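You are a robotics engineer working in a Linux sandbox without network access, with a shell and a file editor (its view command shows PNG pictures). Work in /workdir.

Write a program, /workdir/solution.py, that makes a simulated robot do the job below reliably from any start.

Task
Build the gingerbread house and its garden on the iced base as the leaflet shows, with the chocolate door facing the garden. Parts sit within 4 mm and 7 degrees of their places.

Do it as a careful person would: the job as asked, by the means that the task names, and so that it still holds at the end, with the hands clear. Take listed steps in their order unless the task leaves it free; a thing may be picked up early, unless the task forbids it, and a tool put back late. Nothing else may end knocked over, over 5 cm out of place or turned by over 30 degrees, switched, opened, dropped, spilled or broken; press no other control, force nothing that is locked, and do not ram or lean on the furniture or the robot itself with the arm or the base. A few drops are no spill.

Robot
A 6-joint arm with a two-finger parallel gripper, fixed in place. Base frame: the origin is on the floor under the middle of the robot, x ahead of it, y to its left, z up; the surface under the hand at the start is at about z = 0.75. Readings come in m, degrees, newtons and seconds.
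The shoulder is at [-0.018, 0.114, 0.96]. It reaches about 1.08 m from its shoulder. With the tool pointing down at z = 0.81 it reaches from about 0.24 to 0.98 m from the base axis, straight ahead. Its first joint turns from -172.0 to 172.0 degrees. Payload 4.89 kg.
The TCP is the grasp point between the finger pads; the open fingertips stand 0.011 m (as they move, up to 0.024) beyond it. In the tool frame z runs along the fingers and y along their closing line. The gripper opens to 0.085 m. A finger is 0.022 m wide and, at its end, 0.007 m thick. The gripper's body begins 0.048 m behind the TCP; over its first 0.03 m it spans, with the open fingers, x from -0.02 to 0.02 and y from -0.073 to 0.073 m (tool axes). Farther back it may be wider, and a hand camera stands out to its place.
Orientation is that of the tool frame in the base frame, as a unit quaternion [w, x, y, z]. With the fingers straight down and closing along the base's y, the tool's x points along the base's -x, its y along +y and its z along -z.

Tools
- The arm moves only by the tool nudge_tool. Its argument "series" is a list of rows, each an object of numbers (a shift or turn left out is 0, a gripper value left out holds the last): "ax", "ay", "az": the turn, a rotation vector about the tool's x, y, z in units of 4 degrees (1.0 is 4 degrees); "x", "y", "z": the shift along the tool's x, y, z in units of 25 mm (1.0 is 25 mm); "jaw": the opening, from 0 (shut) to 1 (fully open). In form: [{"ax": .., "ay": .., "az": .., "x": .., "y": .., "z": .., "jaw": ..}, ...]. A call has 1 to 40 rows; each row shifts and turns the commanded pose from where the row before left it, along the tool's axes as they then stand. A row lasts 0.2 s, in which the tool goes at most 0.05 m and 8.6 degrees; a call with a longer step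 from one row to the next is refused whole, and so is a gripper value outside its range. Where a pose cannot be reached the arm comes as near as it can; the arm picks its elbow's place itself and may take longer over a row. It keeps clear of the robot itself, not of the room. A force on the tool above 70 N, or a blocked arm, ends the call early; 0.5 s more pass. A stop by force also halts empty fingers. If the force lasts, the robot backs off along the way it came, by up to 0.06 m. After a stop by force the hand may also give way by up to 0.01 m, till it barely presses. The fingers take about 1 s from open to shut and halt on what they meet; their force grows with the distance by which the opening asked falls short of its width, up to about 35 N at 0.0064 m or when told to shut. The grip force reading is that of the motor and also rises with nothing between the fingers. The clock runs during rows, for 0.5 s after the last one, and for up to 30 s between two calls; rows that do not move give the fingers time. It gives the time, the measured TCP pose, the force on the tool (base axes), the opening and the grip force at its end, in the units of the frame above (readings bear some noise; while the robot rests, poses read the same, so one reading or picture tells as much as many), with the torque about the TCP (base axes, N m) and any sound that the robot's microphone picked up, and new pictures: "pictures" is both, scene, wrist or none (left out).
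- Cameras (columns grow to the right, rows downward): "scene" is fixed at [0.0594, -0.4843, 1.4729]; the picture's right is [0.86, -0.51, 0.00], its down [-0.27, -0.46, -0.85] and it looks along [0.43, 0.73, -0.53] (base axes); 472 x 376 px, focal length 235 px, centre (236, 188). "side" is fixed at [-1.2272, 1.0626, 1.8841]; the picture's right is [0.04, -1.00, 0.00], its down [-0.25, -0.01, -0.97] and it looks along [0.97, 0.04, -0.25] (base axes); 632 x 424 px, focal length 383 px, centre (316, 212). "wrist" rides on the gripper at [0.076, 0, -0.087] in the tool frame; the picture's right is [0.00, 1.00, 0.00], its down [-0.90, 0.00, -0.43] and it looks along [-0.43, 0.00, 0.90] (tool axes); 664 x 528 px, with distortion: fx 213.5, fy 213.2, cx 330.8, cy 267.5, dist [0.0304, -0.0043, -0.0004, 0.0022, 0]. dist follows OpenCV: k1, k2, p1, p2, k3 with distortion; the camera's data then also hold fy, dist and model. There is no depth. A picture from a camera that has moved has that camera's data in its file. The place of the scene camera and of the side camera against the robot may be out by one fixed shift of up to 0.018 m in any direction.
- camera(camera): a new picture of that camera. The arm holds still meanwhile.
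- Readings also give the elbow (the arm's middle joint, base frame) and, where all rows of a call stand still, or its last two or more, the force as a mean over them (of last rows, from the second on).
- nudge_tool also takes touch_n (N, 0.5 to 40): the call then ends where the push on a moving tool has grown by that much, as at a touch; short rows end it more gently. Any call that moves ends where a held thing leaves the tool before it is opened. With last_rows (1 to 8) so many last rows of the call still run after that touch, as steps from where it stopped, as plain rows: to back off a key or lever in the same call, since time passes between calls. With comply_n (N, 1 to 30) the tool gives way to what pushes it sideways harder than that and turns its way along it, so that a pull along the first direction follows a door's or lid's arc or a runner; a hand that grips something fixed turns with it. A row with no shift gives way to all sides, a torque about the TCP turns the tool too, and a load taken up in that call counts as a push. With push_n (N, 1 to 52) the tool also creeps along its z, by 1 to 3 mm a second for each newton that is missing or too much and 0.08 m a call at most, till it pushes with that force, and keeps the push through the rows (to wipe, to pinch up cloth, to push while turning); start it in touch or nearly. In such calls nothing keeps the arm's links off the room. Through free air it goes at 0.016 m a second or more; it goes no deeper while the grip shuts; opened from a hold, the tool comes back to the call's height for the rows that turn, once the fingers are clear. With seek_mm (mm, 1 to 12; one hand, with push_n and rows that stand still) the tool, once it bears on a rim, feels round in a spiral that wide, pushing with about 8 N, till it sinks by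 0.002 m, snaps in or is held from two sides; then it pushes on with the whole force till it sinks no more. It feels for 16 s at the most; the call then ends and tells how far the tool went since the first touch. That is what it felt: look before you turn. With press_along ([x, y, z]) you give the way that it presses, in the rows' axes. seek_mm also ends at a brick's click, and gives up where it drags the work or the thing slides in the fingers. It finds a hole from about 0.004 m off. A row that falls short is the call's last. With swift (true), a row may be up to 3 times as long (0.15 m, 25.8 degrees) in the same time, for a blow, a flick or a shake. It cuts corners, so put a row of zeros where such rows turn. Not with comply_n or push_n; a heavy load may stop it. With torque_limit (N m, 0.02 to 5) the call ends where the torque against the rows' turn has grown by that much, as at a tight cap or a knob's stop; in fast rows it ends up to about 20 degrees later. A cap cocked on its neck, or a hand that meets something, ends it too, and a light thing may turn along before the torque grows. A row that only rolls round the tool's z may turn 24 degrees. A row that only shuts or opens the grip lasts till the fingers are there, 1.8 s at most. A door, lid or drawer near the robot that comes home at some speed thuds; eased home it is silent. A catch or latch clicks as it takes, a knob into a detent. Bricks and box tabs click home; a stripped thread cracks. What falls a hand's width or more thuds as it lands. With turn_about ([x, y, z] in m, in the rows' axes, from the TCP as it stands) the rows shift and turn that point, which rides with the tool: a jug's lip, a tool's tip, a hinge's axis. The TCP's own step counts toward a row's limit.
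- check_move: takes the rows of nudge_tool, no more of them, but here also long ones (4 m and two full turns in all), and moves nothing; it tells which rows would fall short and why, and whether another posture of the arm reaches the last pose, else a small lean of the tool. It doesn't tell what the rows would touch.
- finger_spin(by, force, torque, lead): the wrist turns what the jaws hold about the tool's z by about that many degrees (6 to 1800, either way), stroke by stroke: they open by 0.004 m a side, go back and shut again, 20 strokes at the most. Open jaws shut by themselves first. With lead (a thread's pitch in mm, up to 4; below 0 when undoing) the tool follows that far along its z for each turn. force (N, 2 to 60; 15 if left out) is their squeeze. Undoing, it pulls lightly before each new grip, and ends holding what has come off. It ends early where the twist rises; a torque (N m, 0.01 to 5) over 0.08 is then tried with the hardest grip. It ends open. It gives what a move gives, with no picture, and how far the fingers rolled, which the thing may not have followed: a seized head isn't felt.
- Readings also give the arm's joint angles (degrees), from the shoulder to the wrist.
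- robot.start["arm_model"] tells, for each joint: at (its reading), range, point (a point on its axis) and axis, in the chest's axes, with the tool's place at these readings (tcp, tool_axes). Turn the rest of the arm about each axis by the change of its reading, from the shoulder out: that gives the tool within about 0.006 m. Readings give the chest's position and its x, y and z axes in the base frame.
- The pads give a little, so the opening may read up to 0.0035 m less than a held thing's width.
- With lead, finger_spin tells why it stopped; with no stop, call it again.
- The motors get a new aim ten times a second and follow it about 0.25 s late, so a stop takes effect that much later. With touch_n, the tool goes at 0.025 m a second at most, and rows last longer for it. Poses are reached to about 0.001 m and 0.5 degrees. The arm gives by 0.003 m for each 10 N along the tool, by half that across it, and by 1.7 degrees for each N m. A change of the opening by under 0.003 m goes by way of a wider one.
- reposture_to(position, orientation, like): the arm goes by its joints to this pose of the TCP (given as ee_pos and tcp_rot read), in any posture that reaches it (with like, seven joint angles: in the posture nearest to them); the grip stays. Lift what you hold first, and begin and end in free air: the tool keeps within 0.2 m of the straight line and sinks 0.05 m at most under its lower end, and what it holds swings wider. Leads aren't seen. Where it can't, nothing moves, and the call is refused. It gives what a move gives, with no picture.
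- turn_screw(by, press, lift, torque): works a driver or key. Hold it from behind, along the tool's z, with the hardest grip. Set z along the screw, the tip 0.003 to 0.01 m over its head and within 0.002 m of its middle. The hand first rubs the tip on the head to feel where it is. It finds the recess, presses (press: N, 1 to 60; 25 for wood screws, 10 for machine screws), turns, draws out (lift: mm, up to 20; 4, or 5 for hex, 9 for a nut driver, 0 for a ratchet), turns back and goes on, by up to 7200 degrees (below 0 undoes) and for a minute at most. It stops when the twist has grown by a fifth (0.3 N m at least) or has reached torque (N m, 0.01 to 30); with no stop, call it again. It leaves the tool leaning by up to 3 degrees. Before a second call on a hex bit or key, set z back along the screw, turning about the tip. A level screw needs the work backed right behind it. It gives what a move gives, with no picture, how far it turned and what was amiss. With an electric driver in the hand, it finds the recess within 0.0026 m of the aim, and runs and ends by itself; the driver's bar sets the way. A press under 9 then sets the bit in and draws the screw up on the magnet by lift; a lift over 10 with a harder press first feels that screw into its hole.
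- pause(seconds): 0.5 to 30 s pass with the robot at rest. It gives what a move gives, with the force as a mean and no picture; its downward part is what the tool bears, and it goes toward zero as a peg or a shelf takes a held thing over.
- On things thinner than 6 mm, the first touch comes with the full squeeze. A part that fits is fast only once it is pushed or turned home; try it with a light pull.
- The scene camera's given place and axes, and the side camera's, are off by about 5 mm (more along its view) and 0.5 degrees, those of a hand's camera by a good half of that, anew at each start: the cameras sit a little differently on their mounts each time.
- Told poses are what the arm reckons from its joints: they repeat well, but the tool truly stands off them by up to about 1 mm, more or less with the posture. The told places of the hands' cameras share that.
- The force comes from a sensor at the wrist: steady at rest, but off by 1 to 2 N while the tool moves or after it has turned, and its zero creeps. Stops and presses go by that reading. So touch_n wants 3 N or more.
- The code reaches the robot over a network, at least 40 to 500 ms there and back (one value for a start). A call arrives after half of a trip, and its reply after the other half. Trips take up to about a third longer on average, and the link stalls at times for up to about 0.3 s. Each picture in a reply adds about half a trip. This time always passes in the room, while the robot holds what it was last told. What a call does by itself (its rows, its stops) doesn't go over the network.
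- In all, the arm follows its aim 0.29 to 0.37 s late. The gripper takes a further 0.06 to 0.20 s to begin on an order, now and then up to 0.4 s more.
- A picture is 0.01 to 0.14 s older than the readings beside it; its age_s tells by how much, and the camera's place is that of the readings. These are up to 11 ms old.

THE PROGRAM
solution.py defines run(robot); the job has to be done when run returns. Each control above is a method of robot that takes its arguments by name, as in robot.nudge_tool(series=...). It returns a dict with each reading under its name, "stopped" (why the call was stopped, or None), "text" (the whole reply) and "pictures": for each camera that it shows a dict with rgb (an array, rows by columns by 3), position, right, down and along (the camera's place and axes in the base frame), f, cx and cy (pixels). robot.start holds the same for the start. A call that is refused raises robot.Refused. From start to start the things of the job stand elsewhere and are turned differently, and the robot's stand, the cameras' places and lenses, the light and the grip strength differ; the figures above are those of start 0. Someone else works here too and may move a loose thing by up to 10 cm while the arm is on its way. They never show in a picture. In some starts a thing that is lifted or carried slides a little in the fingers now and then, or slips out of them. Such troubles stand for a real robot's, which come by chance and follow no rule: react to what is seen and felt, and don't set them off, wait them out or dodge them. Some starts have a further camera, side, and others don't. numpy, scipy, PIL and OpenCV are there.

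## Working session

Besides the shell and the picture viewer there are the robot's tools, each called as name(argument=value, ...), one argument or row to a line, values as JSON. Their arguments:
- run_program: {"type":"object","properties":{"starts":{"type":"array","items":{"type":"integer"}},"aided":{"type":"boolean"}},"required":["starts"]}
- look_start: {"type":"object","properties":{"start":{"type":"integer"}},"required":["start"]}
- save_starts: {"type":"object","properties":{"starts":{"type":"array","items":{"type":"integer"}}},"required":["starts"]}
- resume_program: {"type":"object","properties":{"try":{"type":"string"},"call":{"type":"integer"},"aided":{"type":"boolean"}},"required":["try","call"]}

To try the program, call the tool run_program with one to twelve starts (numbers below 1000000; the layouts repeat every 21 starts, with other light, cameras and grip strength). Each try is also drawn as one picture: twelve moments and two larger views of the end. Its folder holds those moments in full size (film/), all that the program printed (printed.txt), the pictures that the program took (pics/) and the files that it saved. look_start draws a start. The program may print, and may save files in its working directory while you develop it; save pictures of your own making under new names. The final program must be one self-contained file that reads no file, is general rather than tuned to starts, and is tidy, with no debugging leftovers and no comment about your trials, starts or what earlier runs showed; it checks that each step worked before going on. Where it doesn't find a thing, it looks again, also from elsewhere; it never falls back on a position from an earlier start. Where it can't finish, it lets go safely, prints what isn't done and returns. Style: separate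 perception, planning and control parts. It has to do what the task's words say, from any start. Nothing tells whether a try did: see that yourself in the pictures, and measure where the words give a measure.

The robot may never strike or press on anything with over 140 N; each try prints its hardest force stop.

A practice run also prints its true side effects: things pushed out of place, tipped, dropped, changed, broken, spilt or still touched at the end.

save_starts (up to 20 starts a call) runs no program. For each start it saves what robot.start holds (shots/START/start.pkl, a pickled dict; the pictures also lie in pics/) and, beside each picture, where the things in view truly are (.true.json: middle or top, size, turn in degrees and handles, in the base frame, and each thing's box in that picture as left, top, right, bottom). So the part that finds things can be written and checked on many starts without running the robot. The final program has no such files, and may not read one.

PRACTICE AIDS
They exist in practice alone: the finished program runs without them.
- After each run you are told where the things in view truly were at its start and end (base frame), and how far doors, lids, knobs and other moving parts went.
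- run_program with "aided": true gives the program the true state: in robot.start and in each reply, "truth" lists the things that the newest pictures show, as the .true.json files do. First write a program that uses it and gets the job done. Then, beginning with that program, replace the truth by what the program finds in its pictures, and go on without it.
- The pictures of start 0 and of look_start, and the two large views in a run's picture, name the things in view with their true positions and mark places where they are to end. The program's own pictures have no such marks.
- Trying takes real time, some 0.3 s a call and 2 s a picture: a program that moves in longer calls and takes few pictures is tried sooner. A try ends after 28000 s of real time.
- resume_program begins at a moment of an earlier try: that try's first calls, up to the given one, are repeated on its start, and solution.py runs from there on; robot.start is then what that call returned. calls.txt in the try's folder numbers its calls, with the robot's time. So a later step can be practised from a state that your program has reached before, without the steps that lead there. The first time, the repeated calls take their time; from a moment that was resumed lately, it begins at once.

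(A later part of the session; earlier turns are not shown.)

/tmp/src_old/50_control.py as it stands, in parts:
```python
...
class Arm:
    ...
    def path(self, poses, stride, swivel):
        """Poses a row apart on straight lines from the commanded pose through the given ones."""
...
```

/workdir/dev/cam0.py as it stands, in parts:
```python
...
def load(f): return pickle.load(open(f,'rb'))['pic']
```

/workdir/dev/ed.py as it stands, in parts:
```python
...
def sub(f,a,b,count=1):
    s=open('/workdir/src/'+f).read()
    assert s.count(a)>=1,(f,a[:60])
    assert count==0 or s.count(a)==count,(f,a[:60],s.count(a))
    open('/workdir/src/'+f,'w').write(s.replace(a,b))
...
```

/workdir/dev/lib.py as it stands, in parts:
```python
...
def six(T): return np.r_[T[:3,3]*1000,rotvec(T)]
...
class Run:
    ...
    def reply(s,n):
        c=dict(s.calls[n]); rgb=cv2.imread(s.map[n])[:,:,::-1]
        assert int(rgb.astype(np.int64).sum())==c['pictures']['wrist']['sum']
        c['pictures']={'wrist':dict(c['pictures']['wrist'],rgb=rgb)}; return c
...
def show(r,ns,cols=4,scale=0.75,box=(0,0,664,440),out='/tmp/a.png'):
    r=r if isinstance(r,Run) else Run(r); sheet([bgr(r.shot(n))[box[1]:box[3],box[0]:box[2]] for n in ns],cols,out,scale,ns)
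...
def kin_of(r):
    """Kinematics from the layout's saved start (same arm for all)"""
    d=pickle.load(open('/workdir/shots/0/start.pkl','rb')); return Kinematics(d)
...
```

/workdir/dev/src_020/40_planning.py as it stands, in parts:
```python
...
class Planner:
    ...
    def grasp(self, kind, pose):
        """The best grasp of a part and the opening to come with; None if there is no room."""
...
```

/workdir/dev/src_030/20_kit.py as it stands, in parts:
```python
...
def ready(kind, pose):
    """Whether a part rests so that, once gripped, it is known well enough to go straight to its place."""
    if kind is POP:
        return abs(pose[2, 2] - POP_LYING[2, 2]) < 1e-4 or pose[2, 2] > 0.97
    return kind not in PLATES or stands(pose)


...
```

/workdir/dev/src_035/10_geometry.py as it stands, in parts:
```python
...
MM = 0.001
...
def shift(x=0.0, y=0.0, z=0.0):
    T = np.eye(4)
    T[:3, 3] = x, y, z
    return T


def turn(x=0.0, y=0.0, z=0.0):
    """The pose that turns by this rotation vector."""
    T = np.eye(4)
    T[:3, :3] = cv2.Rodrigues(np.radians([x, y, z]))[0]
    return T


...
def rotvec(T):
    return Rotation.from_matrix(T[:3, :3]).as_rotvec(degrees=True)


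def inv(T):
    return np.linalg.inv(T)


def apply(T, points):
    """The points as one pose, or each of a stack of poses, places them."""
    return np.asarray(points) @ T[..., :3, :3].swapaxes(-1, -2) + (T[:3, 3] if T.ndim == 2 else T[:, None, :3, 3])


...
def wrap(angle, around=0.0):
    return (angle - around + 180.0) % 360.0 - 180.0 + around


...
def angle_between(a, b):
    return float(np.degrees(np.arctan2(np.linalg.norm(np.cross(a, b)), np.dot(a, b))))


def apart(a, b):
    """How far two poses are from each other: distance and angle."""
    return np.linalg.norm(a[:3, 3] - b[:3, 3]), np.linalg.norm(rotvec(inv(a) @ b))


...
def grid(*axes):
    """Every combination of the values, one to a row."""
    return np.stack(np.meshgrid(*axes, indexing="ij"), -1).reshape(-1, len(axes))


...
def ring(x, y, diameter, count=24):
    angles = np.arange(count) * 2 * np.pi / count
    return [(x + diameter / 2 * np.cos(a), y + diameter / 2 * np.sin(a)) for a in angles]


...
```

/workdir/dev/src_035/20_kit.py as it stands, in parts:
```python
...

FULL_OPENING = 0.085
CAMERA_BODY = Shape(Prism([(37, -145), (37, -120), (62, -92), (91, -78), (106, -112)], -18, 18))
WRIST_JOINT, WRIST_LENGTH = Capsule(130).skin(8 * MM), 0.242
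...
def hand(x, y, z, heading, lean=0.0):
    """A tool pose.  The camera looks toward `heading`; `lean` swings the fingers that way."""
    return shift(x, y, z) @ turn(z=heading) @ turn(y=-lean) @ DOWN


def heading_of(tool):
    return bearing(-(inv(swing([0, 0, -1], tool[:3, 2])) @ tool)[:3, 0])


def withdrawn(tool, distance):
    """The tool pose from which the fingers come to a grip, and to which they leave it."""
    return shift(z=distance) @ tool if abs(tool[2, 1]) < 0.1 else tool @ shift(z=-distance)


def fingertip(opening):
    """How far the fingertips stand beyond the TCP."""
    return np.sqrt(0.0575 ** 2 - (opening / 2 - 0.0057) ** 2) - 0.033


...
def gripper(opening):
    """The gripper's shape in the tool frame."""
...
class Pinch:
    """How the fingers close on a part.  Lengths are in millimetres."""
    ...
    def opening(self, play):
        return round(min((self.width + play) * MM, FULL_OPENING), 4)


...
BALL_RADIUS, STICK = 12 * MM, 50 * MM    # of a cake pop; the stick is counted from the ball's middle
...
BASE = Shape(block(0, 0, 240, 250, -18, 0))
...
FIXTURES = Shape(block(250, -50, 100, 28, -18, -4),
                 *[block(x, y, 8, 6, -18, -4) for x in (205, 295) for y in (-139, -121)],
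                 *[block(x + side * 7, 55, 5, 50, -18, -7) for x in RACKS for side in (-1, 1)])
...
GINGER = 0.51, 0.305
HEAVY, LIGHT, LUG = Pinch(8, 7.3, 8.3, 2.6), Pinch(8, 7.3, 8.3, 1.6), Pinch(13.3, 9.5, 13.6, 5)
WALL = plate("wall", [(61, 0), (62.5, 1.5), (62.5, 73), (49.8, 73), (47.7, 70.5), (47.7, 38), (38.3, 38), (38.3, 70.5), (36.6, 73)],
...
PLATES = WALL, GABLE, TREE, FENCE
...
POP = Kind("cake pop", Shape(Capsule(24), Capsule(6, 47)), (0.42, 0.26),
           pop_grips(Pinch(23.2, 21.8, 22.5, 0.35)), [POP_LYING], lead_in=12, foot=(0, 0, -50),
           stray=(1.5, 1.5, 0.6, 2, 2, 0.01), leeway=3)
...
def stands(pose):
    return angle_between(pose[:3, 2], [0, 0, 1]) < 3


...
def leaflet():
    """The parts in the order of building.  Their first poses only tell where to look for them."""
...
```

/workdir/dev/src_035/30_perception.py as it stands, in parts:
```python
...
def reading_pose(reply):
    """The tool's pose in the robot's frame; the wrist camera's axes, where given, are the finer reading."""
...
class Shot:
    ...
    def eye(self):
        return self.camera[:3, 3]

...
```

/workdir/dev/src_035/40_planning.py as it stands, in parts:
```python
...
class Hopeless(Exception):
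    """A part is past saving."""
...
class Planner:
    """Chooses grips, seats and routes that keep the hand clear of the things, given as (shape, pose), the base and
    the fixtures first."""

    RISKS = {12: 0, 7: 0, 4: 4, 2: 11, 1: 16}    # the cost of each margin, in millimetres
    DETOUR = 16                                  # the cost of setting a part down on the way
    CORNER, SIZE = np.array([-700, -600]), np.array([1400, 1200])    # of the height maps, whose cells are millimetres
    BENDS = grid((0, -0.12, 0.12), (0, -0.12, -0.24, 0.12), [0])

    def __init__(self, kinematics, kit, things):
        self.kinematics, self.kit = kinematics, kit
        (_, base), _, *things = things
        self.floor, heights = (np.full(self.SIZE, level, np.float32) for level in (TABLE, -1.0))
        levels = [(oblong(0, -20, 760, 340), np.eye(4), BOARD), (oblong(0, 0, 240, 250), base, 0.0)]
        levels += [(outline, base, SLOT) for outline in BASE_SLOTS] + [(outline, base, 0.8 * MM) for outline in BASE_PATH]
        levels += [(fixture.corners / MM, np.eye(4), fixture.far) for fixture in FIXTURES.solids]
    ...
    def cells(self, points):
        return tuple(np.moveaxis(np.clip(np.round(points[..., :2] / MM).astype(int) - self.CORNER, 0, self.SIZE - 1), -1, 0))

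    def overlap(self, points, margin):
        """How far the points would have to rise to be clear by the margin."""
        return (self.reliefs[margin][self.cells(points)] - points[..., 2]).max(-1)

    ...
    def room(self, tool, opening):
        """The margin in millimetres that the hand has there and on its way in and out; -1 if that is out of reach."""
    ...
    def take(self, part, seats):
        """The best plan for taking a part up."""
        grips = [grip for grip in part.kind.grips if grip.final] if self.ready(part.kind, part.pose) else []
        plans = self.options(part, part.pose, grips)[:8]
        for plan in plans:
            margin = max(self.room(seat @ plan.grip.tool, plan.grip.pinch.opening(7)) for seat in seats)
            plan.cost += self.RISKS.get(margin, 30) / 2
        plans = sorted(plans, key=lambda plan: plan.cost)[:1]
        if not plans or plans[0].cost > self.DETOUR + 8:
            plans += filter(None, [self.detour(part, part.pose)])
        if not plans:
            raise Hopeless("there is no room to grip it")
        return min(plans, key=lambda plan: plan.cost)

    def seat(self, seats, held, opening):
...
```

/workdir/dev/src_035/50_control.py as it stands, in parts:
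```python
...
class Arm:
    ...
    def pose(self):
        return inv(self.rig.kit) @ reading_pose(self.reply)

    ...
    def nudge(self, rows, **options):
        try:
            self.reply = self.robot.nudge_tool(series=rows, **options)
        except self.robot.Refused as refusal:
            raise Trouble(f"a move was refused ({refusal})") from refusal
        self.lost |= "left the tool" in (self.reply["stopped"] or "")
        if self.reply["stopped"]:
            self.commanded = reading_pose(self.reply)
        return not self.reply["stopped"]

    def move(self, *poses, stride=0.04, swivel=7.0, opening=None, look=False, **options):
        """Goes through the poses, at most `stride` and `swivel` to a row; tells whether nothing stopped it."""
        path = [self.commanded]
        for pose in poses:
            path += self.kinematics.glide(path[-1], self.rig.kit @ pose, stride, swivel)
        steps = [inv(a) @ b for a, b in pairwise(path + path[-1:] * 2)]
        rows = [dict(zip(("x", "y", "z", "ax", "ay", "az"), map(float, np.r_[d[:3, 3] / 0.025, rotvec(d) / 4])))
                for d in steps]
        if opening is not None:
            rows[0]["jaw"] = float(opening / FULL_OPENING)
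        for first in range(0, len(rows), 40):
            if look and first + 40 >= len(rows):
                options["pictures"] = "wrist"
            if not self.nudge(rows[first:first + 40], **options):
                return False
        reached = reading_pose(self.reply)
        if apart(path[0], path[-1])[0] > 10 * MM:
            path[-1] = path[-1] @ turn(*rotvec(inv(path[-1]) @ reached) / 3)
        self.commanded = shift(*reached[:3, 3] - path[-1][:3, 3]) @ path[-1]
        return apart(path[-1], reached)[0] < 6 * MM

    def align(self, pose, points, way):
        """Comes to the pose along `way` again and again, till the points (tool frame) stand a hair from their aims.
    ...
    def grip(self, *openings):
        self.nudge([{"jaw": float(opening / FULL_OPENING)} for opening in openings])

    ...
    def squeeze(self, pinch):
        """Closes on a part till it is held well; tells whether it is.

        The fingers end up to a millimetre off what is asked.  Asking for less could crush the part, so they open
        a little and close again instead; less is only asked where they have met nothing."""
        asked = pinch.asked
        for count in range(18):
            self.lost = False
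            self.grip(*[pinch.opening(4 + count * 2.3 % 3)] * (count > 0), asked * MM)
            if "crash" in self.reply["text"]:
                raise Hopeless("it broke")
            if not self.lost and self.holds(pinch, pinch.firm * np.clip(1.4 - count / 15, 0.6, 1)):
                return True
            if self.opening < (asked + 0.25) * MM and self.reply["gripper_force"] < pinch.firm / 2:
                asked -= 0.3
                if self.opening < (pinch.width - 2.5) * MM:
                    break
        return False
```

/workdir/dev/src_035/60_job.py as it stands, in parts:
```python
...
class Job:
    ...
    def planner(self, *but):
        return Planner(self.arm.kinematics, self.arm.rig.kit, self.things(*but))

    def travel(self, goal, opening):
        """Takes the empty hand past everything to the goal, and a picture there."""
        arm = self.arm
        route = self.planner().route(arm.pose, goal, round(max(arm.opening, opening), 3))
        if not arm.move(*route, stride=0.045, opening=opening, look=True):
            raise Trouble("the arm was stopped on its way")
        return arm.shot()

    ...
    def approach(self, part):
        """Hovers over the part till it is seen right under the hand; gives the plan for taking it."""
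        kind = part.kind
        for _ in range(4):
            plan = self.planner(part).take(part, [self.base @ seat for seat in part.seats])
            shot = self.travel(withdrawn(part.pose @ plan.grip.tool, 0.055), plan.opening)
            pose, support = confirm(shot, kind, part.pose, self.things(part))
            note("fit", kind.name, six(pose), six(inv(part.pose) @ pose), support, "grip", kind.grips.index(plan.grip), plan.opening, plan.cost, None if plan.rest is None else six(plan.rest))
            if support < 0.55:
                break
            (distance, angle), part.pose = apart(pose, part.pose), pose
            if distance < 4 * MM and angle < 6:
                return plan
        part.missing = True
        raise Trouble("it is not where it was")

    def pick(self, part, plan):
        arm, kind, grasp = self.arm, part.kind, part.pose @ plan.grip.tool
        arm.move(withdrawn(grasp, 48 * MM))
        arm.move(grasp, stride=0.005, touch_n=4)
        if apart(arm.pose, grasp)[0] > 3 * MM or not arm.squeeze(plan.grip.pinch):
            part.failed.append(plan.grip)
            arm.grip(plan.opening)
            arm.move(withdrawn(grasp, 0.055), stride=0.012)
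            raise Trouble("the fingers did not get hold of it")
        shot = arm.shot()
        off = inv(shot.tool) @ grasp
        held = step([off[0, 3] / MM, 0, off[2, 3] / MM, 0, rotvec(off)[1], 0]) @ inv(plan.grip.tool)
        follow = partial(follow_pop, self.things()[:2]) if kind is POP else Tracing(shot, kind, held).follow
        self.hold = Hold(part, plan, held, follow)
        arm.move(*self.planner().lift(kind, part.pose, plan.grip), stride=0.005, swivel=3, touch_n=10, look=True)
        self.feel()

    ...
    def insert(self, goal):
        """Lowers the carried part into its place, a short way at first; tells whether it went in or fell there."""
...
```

```bash
cd /workdir/dev; cat > /tmp/t.py <<'E'
from ed import *
sub('50_control.py','''        reached = reading_pose(self.reply)
        if apart(path[0], path[-1])[0] > 10 * MM:
            path[-1] = path[-1] @ turn(*rotvec(inv(path[-1]) @ reached) / 3)
        self.commanded = shift(*reached[:3, 3] - path[-1][:3, 3]) @ path[-1]
        return apart(path[-1], reached)[0] < 6 * MM
''','''        reached = reading_pose(self.reply)
        if apart(path[0], path[-1])[0] > 10 * MM:
            path[-1] = path[-1] @ turn(*rotvec(inv(path[-1]) @ reached) / 3)
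        distance, angle = apart(path[-1], reached)
        self.commanded = reached if angle > 2 else shift(*reached[:3, 3] - path[-1][:3, 3]) @ path[-1]
        return distance < 6 * MM
''')
sub('50_control.py','''        if self.reply["stopped"]:
            self.commanded = reading_pose(self.reply)
        return not self.reply["stopped"]
''','''        if self.reply["stopped"] or "out of reach" in self.reply["text"]:
            self.commanded = reading_pose(self.reply)
            return False
        return True
''')
sub('50_control.py','''            if self.opening < (asked + 0.25) * MM and''','''            if self.opening < min(asked + 0.25, pinch.width - 0.6) * MM and''')
sub('20_kit.py','Pinch(8, 7.3, 8.3, 2.6), Pinch(8, 7.3, 8.3, 1.6)','Pinch(8, 7.75, 8.3, 2.6), Pinch(8, 7.75, 8.3, 1.6)')
sub('60_job.py','''        arm.move(grasp, stride=0.005, touch_n=4)
        if apart(arm.pose, grasp)[0] > 3 * MM or not arm.squeeze(plan.grip.pinch):
''','''        arrived = arm.move(grasp, stride=0.005, touch_n=4) or apart(arm.pose, grasp)[0] < 3 * MM
        if arrived and plan.grip.pinch in (HEAVY, LIGHT):       # a finger that meets a plate too soon can snap it
            arm.align(grasp, np.zeros((1, 3)), grasp[:3, 2])
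        if apart(arm.pose, grasp)[0] > 3 * MM or not arm.squeeze(plan.grip.pinch):
''')
E
python3 - < /tmp/t.py; grep -h "out of reach" ../runs/03*/log.txt | cut -c1-220 | head; cat > /tmp/t.py <<'E'
from lib import *
r=Run(35,212); kin=kin_of(None)
c=r.last; parts=leaflet()
things=[(BASE,np.eye(4)),(FIXTURES,np.eye(4))]+[(p.kind.shape,T) for i,(p,T) in enumerate(zip(parts,c['parts'])) if i!=9]
pl=Planner(kin,r.kit,things); part=parts[9]; part.pose=c['parts'][9]
print(six(part.pose), apply(part.pose,[0,0,-STICK])*1000, pl.ready(POP,part.pose))
import collections
print(collections.Counter(pl.room(part.pose@g.tool,g.pinch.opening(5)) for g in POP.grips))
for g in POP.grips:
    t=part.pose@g.tool
    o=pl.overlap(apply(t,gripper(g.pinch.opening(5)).skin),1)
    if o<0.004 and t[2,2]<-0.52: print(POP.grips.index(g),round(o*1000,1),g.final,g.cost,'h%.0f l%.0f'%(heading_of(t),angle_between(t[:3,2],[0,0,-1])))
show(r,[7,8,9],cols=3,scale=0.8)
E
python3 - < /tmp/t.py
```

```text
  #1 t1.8 n12 [ 185.00  388.30  307.90] h5 l3 F[-0.1, -0.3, 0.1] w0.0852 g0.1 PIC out of reach, approached as far as the arm can: row 3 (row 3: the arm would meet the robot's body; short by 0.
  #1 t1.7 n12 [ 184.70  387.70  308.20] h5 l3 F[0.1, -0.1, 0.0] w0.0852 g0.1 PIC out of reach, approached as far as the arm can: row 3 (row 3: the arm would meet the robot's body; short by 0.
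[ 195.20  -25.49   -6.05 -100.98  -22.85 -122.50] [150.90 -46.62 -15.59] True
Counter({0: 186, -1: 100})
```

View /tmp/a.png

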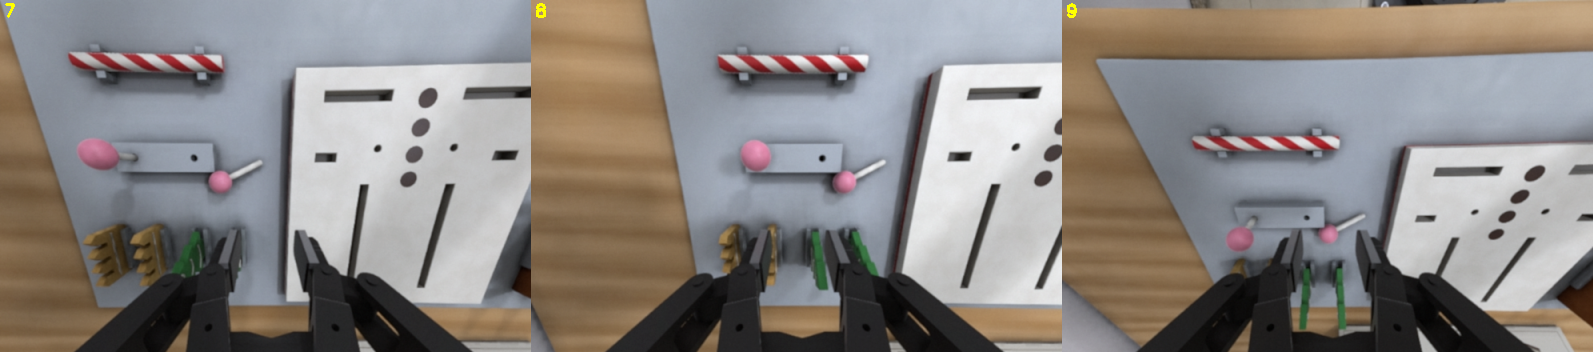

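```bash
cd /workdir; ls shots | sort -n | tr '\n' ' '; ls runs/035_start212; cat > /tmp/t.py <<'E'
import json,glob,numpy as np,os
for d in sorted(glob.glob('/workdir/shots/*'),key=lambda d:(int(os.path.basename(d))%21,int(os.path.basename(d)))):
    s=int(os.path.basename(d)); T={}
    for f in glob.glob(d+'/**/*.true.json',recursive=True):
        j=json.load(open(f)); j=j if isinstance(j,list) else j.get('things',j)
        for t in j: T[(t['name'],tuple(np.round(t['centre'],3)))]=t
    b=[t for (n,_),t in T.items() if n=='iced base']
    if not b: print(s,'nobase'); continue
    b=np.array(b[0]['centre']); c=np.sqrt(.5)
    out=[]
    for (n,_),t in T.items():
        if n=='cake pop':
            d=np.array(t['centre'])-b; out.append((round((d[0]-d[1])*c*1000),round((d[0]+d[1])*c*1000),round(d[2]*1000-9),round(t['yaw'])))
    print(s%21,s,out)
E
python3 /tmp/t.py | head -70
```

```text
0 1 2 3 4 5 6 7 8 9 10 11 12 13 14 15 16 17 18 19 calls.pkl
calls.txt
film
film.png
log.txt
pics
printed.txt
solution.py
0 0 [(176, -11, -10, -84), (281, -50, 15, 135)]
1 1 [(63, -179, -10, -113), (146, 80, -10, 134)]
2 2 [(177, -33, -10, 72), (279, -50, 15, 135)]
3 nobase
4 4 [(197, -75, -3, -74), (-11, -188, -15, -81)]
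5 nobase
6 nobase
7 7 [(214, -8, -10, -153), (176, 127, -10, -26)]
8 8 [(192, -180, -12, 148)]
9 9 [(163, 120, -10, -57), (126, -158, -10, -24)]
10 10 [(197, -78, -10, -129), (180, -162, -10, 41)]
11 nobase
12 12 [(167, -98, -10, -130), (78, -192, -14, -98)]
13 13 [(182, -49, -4, -113), (211, -92, -10, -132)]
14 14 [(-39, -169, -10, -148), (156, -146, -10, -150)]
15 nobase
16 nobase
17 17 [(163, -63, -10, 112), (280, -49, 15, 135)]
18 nobase
19 19 [(163, -78, -10, -123), (172, -168, -10, -174)]
```

```bash
cd /workdir; ls -d runs/*_start107 runs/*_start2 2>/dev/null; for d in runs/*_start107 runs/*_start2; do grep -H "cake pop" $d/log.txt | cut -c1-220 | head -8; done; sed -n 1,60p dev/ev_pop2.py | cut -c1-200
```

```text
runs/009_start2
runs/011_start2
runs/019_start2
runs/021_start2
runs/025_start107
runs/028_start107
runs/025_start107/log.txt:search cake pop [195.20 -20.50 -15.27] [ 195.37  -25.29   -6.02 -101.70  -22.94 -122.07] 0.959
runs/025_start107/log.txt:search cake pop [283.83 -44.70  24.84] [279.77 -49.83  34.00  -0.19  -0.26   0.00] 0.917
runs/025_start107/log.txt:===== cake pop
runs/025_start107/log.txt:fit cake pop [ 195.11  -25.30   -6.02 -101.76  -22.86 -122.14] [ 0.04 -0.10 -0.24 -0.10  0.00 -0.02] 0.952 grip 15 0.035 23.644 [ 221.31 -165.01   -6.02    0.00  -79.60    0.00]
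runs/025_start107/log.txt:fit cake pop [ 195.55  -25.24   -6.02 -101.44  -23.32 -121.75] [-0.08  0.13  0.42  0.57 -0.00  0.10] 0.942 grip 38 0.035 23.858 [ 221.31 -165.01   -6.02    0.00  -79.60    0.00]
runs/025_start107/log.txt:fit cake pop [ 191.54  -19.33   -6.02  -98.83  -26.90 -118.62] [ 0.18 -7.07 -1.01  4.48 -0.00  0.82] 0.97 grip 15 0.035 29.649 [ 221.31 -165.01   -6.02    0.00  -79.60    0.00]
runs/025_start107/log.txt:fit cake pop [ 191.65  -18.91   -6.02  -98.09  -27.88 -117.73] [-0.06 -0.30  0.30  1.26 -0.00  0.23] 0.942 grip 54 0.035 22.801 [ 226.80 -178.22   -6.02   31.15  -75.19   37.38]
runs/025_start107/log.txt:fit cake pop [ 226.88 -178.09   -6.02   31.65  -75.05   37.98] [ 0.03  0.03 -0.15  0.72  0.00  0.13] 0.866 grip 7 0.035 1.811 None
runs/028_start107/log.txt:search cake pop [194.88 -21.47 -13.19] [ 195.35  -25.12   -6.02 -101.67  -22.99 -122.03] 0.963
runs/028_start107/log.txt:search cake pop [283.72 -44.93  25.46] [279.84 -49.74  34.00  -0.29  -0.19   0.00] 0.938
runs/028_start107/log.txt:===== cake pop
runs/028_start107/log.txt:fit cake pop [ 194.86  -25.05   -6.02 -101.77  -22.84 -122.15] [ 0.08 -0.27 -0.41 -0.18  0.00 -0.03] 0.94 grip 15 0.035 27.644 [ 136.80 -153.22   -6.02   31.15  -75.19   37.38]
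runs/028_start107/log.txt:fit cake pop [ 195.44  -25.17   -6.02 -101.44  -23.32 -121.75] [-0.09  0.36  0.47  0.58 -0.00  0.11] 0.93 grip 38 0.035 27.858 [ 136.80 -153.22   -6.02   31.15  -75.19   37.38]
runs/028_start107/log.txt:fit cake pop [ 194.86  -25.11   -6.02 -101.69  -22.97 -122.05] [ 0.09 -0.31 -0.49 -0.43  0.00 -0.08] 0.955 grip 15 0.035 33.649 [ 136.80 -153.22   -6.02   31.15  -75.19   37.38]
runs/028_start107/log.txt:fit cake pop [ 195.68  -25.29   -6.02 -101.47  -23.27 -121.79] [-0.12  0.52  0.66  0.37 -0.00  0.07] 0.895 grip 38 0.035 33.856 [ 136.80 -153.22   -6.02   31.15  -75.19   37.38]
runs/028_start107/log.txt:fit cake pop [ 189.15  -17.05   -6.02  -97.56  -28.57 -117.09] [  0.41 -10.26  -2.25   6.69  -0.00   1.23] 0.899 grip 15 0.035 39.648 [ 136.80 -153.22   -6.02   31.15  -75.19   37.38]
runs/019_start2/log.txt:cake pop 23.2 23.7/0.3 23.7/0.0 23.2/0.6 23.7/0.5 23.7/0.0 23.7/0.4 23.7/0.1 23.7/0.1
runs/019_start2/log.txt:cake pop 22.8 23.2/0.8 23.2/0.6 23.2/0.2 23.2/0.0 23.7/0.6 22.7/1.0 23.7/0.2 22.7/0.5 23.2/0.7 23.2/0.7
runs/019_start2/log.txt:cake pop 22.4 22.7/0.6 BROKE stopped in row 2: the held thing left the tool; the commanded pose is now the measured one
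from lib import *
cs=pickle.load(open('pops.pkl','rb')); SH=[k.shape for k in KINDS]+[BASE,FIXTURES]; R={}
rows={'1':[],'m':[]}
for c in cs[int(sys.argv[1])::2]:
    r=R.setdefault(c['d'],None) or Run(c['d']); R={c['d']:r}
    others=[(SH[i],p) for i,p in c['others']]
    shots=[r.shot(n) for n in c['ns'][:3]]; true=shift(*c['ball'])@turn(z=bearing(c['way']))@turn(y=-c['tilt'])
    for tag in '1m'[:1+(len(shots)>1)]:
        pose,s=confirm(shots[-1],POP,shift(.002,-.002)@true@turn(x=20),others) if 0 else confirm(shots[-1],POP,shift(.002,-.002)@true,others) if tag=='1' else locate_part(shots,POP,c['rough'][0],other
        e=(np.linalg.norm(pose[:3,3]-c['ball'])*1000,abs(wrap(bearing(-pose[:3,2])-bearing(c['way']))),abs(angle_between(pose[:3,2],[0,0,1])-c['tilt']),s)
        rows[tag].append(e)
        if e[0]>2.5 or e[1]>5 or e[2]>8 or s<0.65: print(c['d'][-12:],c['ns'][:3],tag,(c['ball']*1000).round(),c['tilt'],np.array(e))
for k,v in rows.items(): print(k,len(v),*np.percentile(v,[10,50,90],axis=0))
```

```bash
cd /workdir/dev; cat > /tmp/t.py <<'E'
from ed import *
sub('40_planning.py','''        """The best plan for taking a part up."""''','''        """The best plan for taking a part up; None if there is no room to."""''')
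sub('40_planning.py','''        if not plans:
            raise Hopeless("there is no room to grip it")
        return min(plans, key=lambda plan: plan.cost)
''','''        return min(plans, key=lambda plan: plan.cost, default=None)

    def shove(self, part):
        """Two tool poses between which the fingertips push a lying part into the open; None if they cannot."""
        points = apply(part.pose, part.kind.shape.skin)
        if points[:, 2].max() - self.floor[self.cells(points)].min() > 0.045 or stands(part.pose) and part.kind in PLATES:
            return None
        centre, strokes = part.pose[:3, 3] if part.kind is POP else points.mean(0), []
        for length, way in grid((0.02, 0.035, 0.055), range(0, 360, 15)):
            frame = shift(*centre) @ turn(z=way)
            swept = points + np.arange(length, 4 * MM, -5 * MM)[:, None, None] * frame[:3, 0]
            if self.overlap(swept, 1).max() > 2 * MM:
                continue
            around = swept[0].mean(0) + np.insert(ring(0, 0, 0.07, 12) + ring(0, 0, 0.16, 12), 2, 0, axis=1)
            crowding = np.clip(self.reliefs[7][self.cells(around)] - points[:, 2].min(), 0, 0.03).mean() / MM
            crowding += next((risk for margin, risk in self.RISKS.items() if self.overlap(swept[0], margin) < 2 * MM), 20)
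            x, y, z = apply(inv(frame), points).T
            for rise, heading in grid((0, 0.3, 0.55), range(0, 360, 90)):
                tip = rise * z.max() * (part.kind is POP or -1)
                back = x[(np.abs(y) < 14 * MM) & (z > tip - 2 * MM)].min() - 14 * MM
                stroke = [frame @ hand(back + gone, 0, tip + fingertip(SHOVING), heading) for gone in (0, length + 3 * MM)]
                strokes.append((crowding + 100 * length + 4 * rise + abs(wrap(way + heading - 80)) / 90, stroke))
        for least in (4, 1):
            for _, (start, end) in sorted(strokes, key=lambda entry: entry[0]):
                if all(self.room(tool, SHOVING) >= least for tool in (start, (start + end) / 2, end)):
                    return start, end
        return None
''')
sub('40_planning.py','''    DETOUR = 16                                  # the cost of setting a part down on the way
''','''    DETOUR = 16                                  # the cost of setting a part down on the way
    SHOVE = 31                                   # the cost of pushing it into the open first
''')
sub('20_kit.py','''FULL_OPENING = 0.085
''','''FULL_OPENING, SHOVING = 0.085, 0.006     # openings
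''')
sub('60_job.py','''            plan = self.planner(part).take(part, [self.base @ seat for seat in part.seats])
''','''            planner = self.planner(part)
            plan = planner.take(part, [self.base @ seat for seat in part.seats])
            stroke = planner.shove(part) if plan is None or plan.cost > planner.SHOVE else None
            if stroke:
                self.shove(*stroke)
                break
            if plan is None:
                raise Hopeless("there is no room to grip it")
''')
sub('60_job.py','''    def pick(self, part, plan):''','''    def shove(self, start, end):
        """Pushes gently with the fingertips from one pose to the other."""
        arm = self.arm
        self.travel(withdrawn(start, 0.055), SHOVING)
        if arm.move(start, stride=0.005, touch_n=4):
            arm.move(end, stride=0.002, touch_n=4)
        arm.move(withdrawn(arm.pose, 0.055), stride=0.012)

    def pick(self, part, plan):''')
E
python3 - < /tmp/t.py; cat > /workdir/dev/ev_layouts.py <<'E'
from lib import *
import lib; lib.note=lambda *a:0
kin=kin_of(None); seen={}
for d in sorted(glob.glob('/workdir/runs/0[23][0-9]_start*'))[::-1]:
    s=int(d.split('start')[1])
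    if s%21 in seen or not os.path.exists(d+'/calls.pkl'): continue
    cs=pickle.load(open(d+'/calls.pkl','rb'))
    c=next((c for c in cs if len(c['parts'])==13 and c['parts'][9] is not None and c['parts'][10] is not None),None)
    if c is None or c['n']>40: continue
    seen[s%21]=(d,c)
for lay,(d,c) in sorted(seen.items()):
    parts=leaflet(); out=[]
    for i,p in enumerate(parts): p.pose=p.seats[0] if i<9 else c['parts'][i]
    for i in (9,10):
        things=[(BASE,np.eye(4)),(FIXTURES,np.eye(4))]+[(p.kind.shape,p.pose) for k,p in enumerate(parts) if k!=i]
        pl=Planner(kin,c['kit'],things); t=time.time(); plan=pl.take(parts[i],parts[i].seats)
        o='%s cost %s%s'%((parts[i].pose[:3,3]*1000).round(),plan and round(plan.cost,1),'D' if plan and plan.rest is not None else '')
        if plan is None or plan.cost>pl.SHOVE:
            st=pl.shove(parts[i]); o+=' SHOVE '+(str([(T[:3,3]*1000).round() for T in st])+' h%.0f room %d'%(heading_of(st[0]),pl.room(st[0],SHOVING)) if st else 'none')+' %.1fs'%(time.time()-t)
        out.append(o); parts[i].pose=parts[i].seats[0]
    print(lay,*out,sep=' | ')
E
python3 - < ev_layouts.py
```

```text
0 | [164.00 -25.00  -6.00] cost 9.2 | [280.00 -50.00  34.00] cost 1.0
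1 | [  46.00 -187.00   -6.00] cost 1.1 | [147.00  99.00  -6.00] cost 29.4D
2 | [195.00 -25.00  -6.00] cost None SHOVE [array([217.00, -38.00,  22.00]), array([198.00, -27.00,  22.00])] h60 room 12 9.5s | [280.00 -50.00  34.00] cost 1.0
3 | [194.00 132.00  -6.00] cost 16.1D | [280.00 -50.00  34.00] cost 1.0
4 | [188.00 -92.00  -6.00] cost 17.3D | [ -21.00 -205.00  -13.00] cost 17.0D
5 | [158.00  -9.00  -6.00] cost 1.2 | [ 104.00 -182.00   -6.00] cost 1.3
6 | [ 104.00 -151.00   -6.00] cost 16.9D | [ 182.00 -176.00   -6.00] cost 16.7D
7 | [197.00  -1.00  -6.00] cost 1.3 | [182.00 109.00  -6.00] cost 16.1D
8 | [183.00 131.00  -6.00] cost 21.3D | [ 187.00 -162.00   -5.00] cost 16.0D
9 | [160.00 102.00  -6.00] cost 16.2D | [ 133.00 -176.00   -6.00] cost 1.4
10 | [178.00 -80.00  -6.00] cost 16.6D | [ 200.00 -163.00   -6.00] cost 24.5D
11 | [ -14.00 -154.00   -6.00] cost 16.7D | [233.00 108.00  -6.00] cost 17.9
12 | [ 148.00 -100.00   -6.00] cost 17.4D | [  63.00 -204.00  -13.00] cost 24.0D
13 | [192.00 -94.00  -6.00] cost 20.2 | [164.00 -55.00  -6.00] cost 16.9D
14 | [ 137.00 -140.00   -6.00] cost 1.3 | [ -57.00 -165.00   -6.00] cost 1.2
15 | [ 156.00 -157.00   -6.00] cost 1.6 | [  64.00 -203.00  -13.00] cost 20.2D
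16 | [166.00 -70.00  -6.00] cost 1.1 | [ 115.00 -155.00   -6.00] cost 16.4D
17 | [280.00 -50.00  34.00] cost 1.0 | [171.00 -47.00  -6.00] cost 10.0
18 | [154.00 110.00  -6.00] cost 17.2D | [ 115.00 -155.00   -6.00] cost 16.8D
19 | [145.00 -82.00  -6.00] cost 17.3D | [ 157.00 -156.00   -6.00] cost 0.9
20 | [182.00 -41.00  -6.00] cost 18.4D | [  94.00 -176.00   -6.00] cost 16.2D
```

```bash
cd /workdir/dev; python3 - <<'E'
from ed import *
sub('40_planning.py','tip = rise * z.max() * (part.kind is POP or -1)','tip = rise * z.max()')
E
./build.sh
```

```text
(no output)
```

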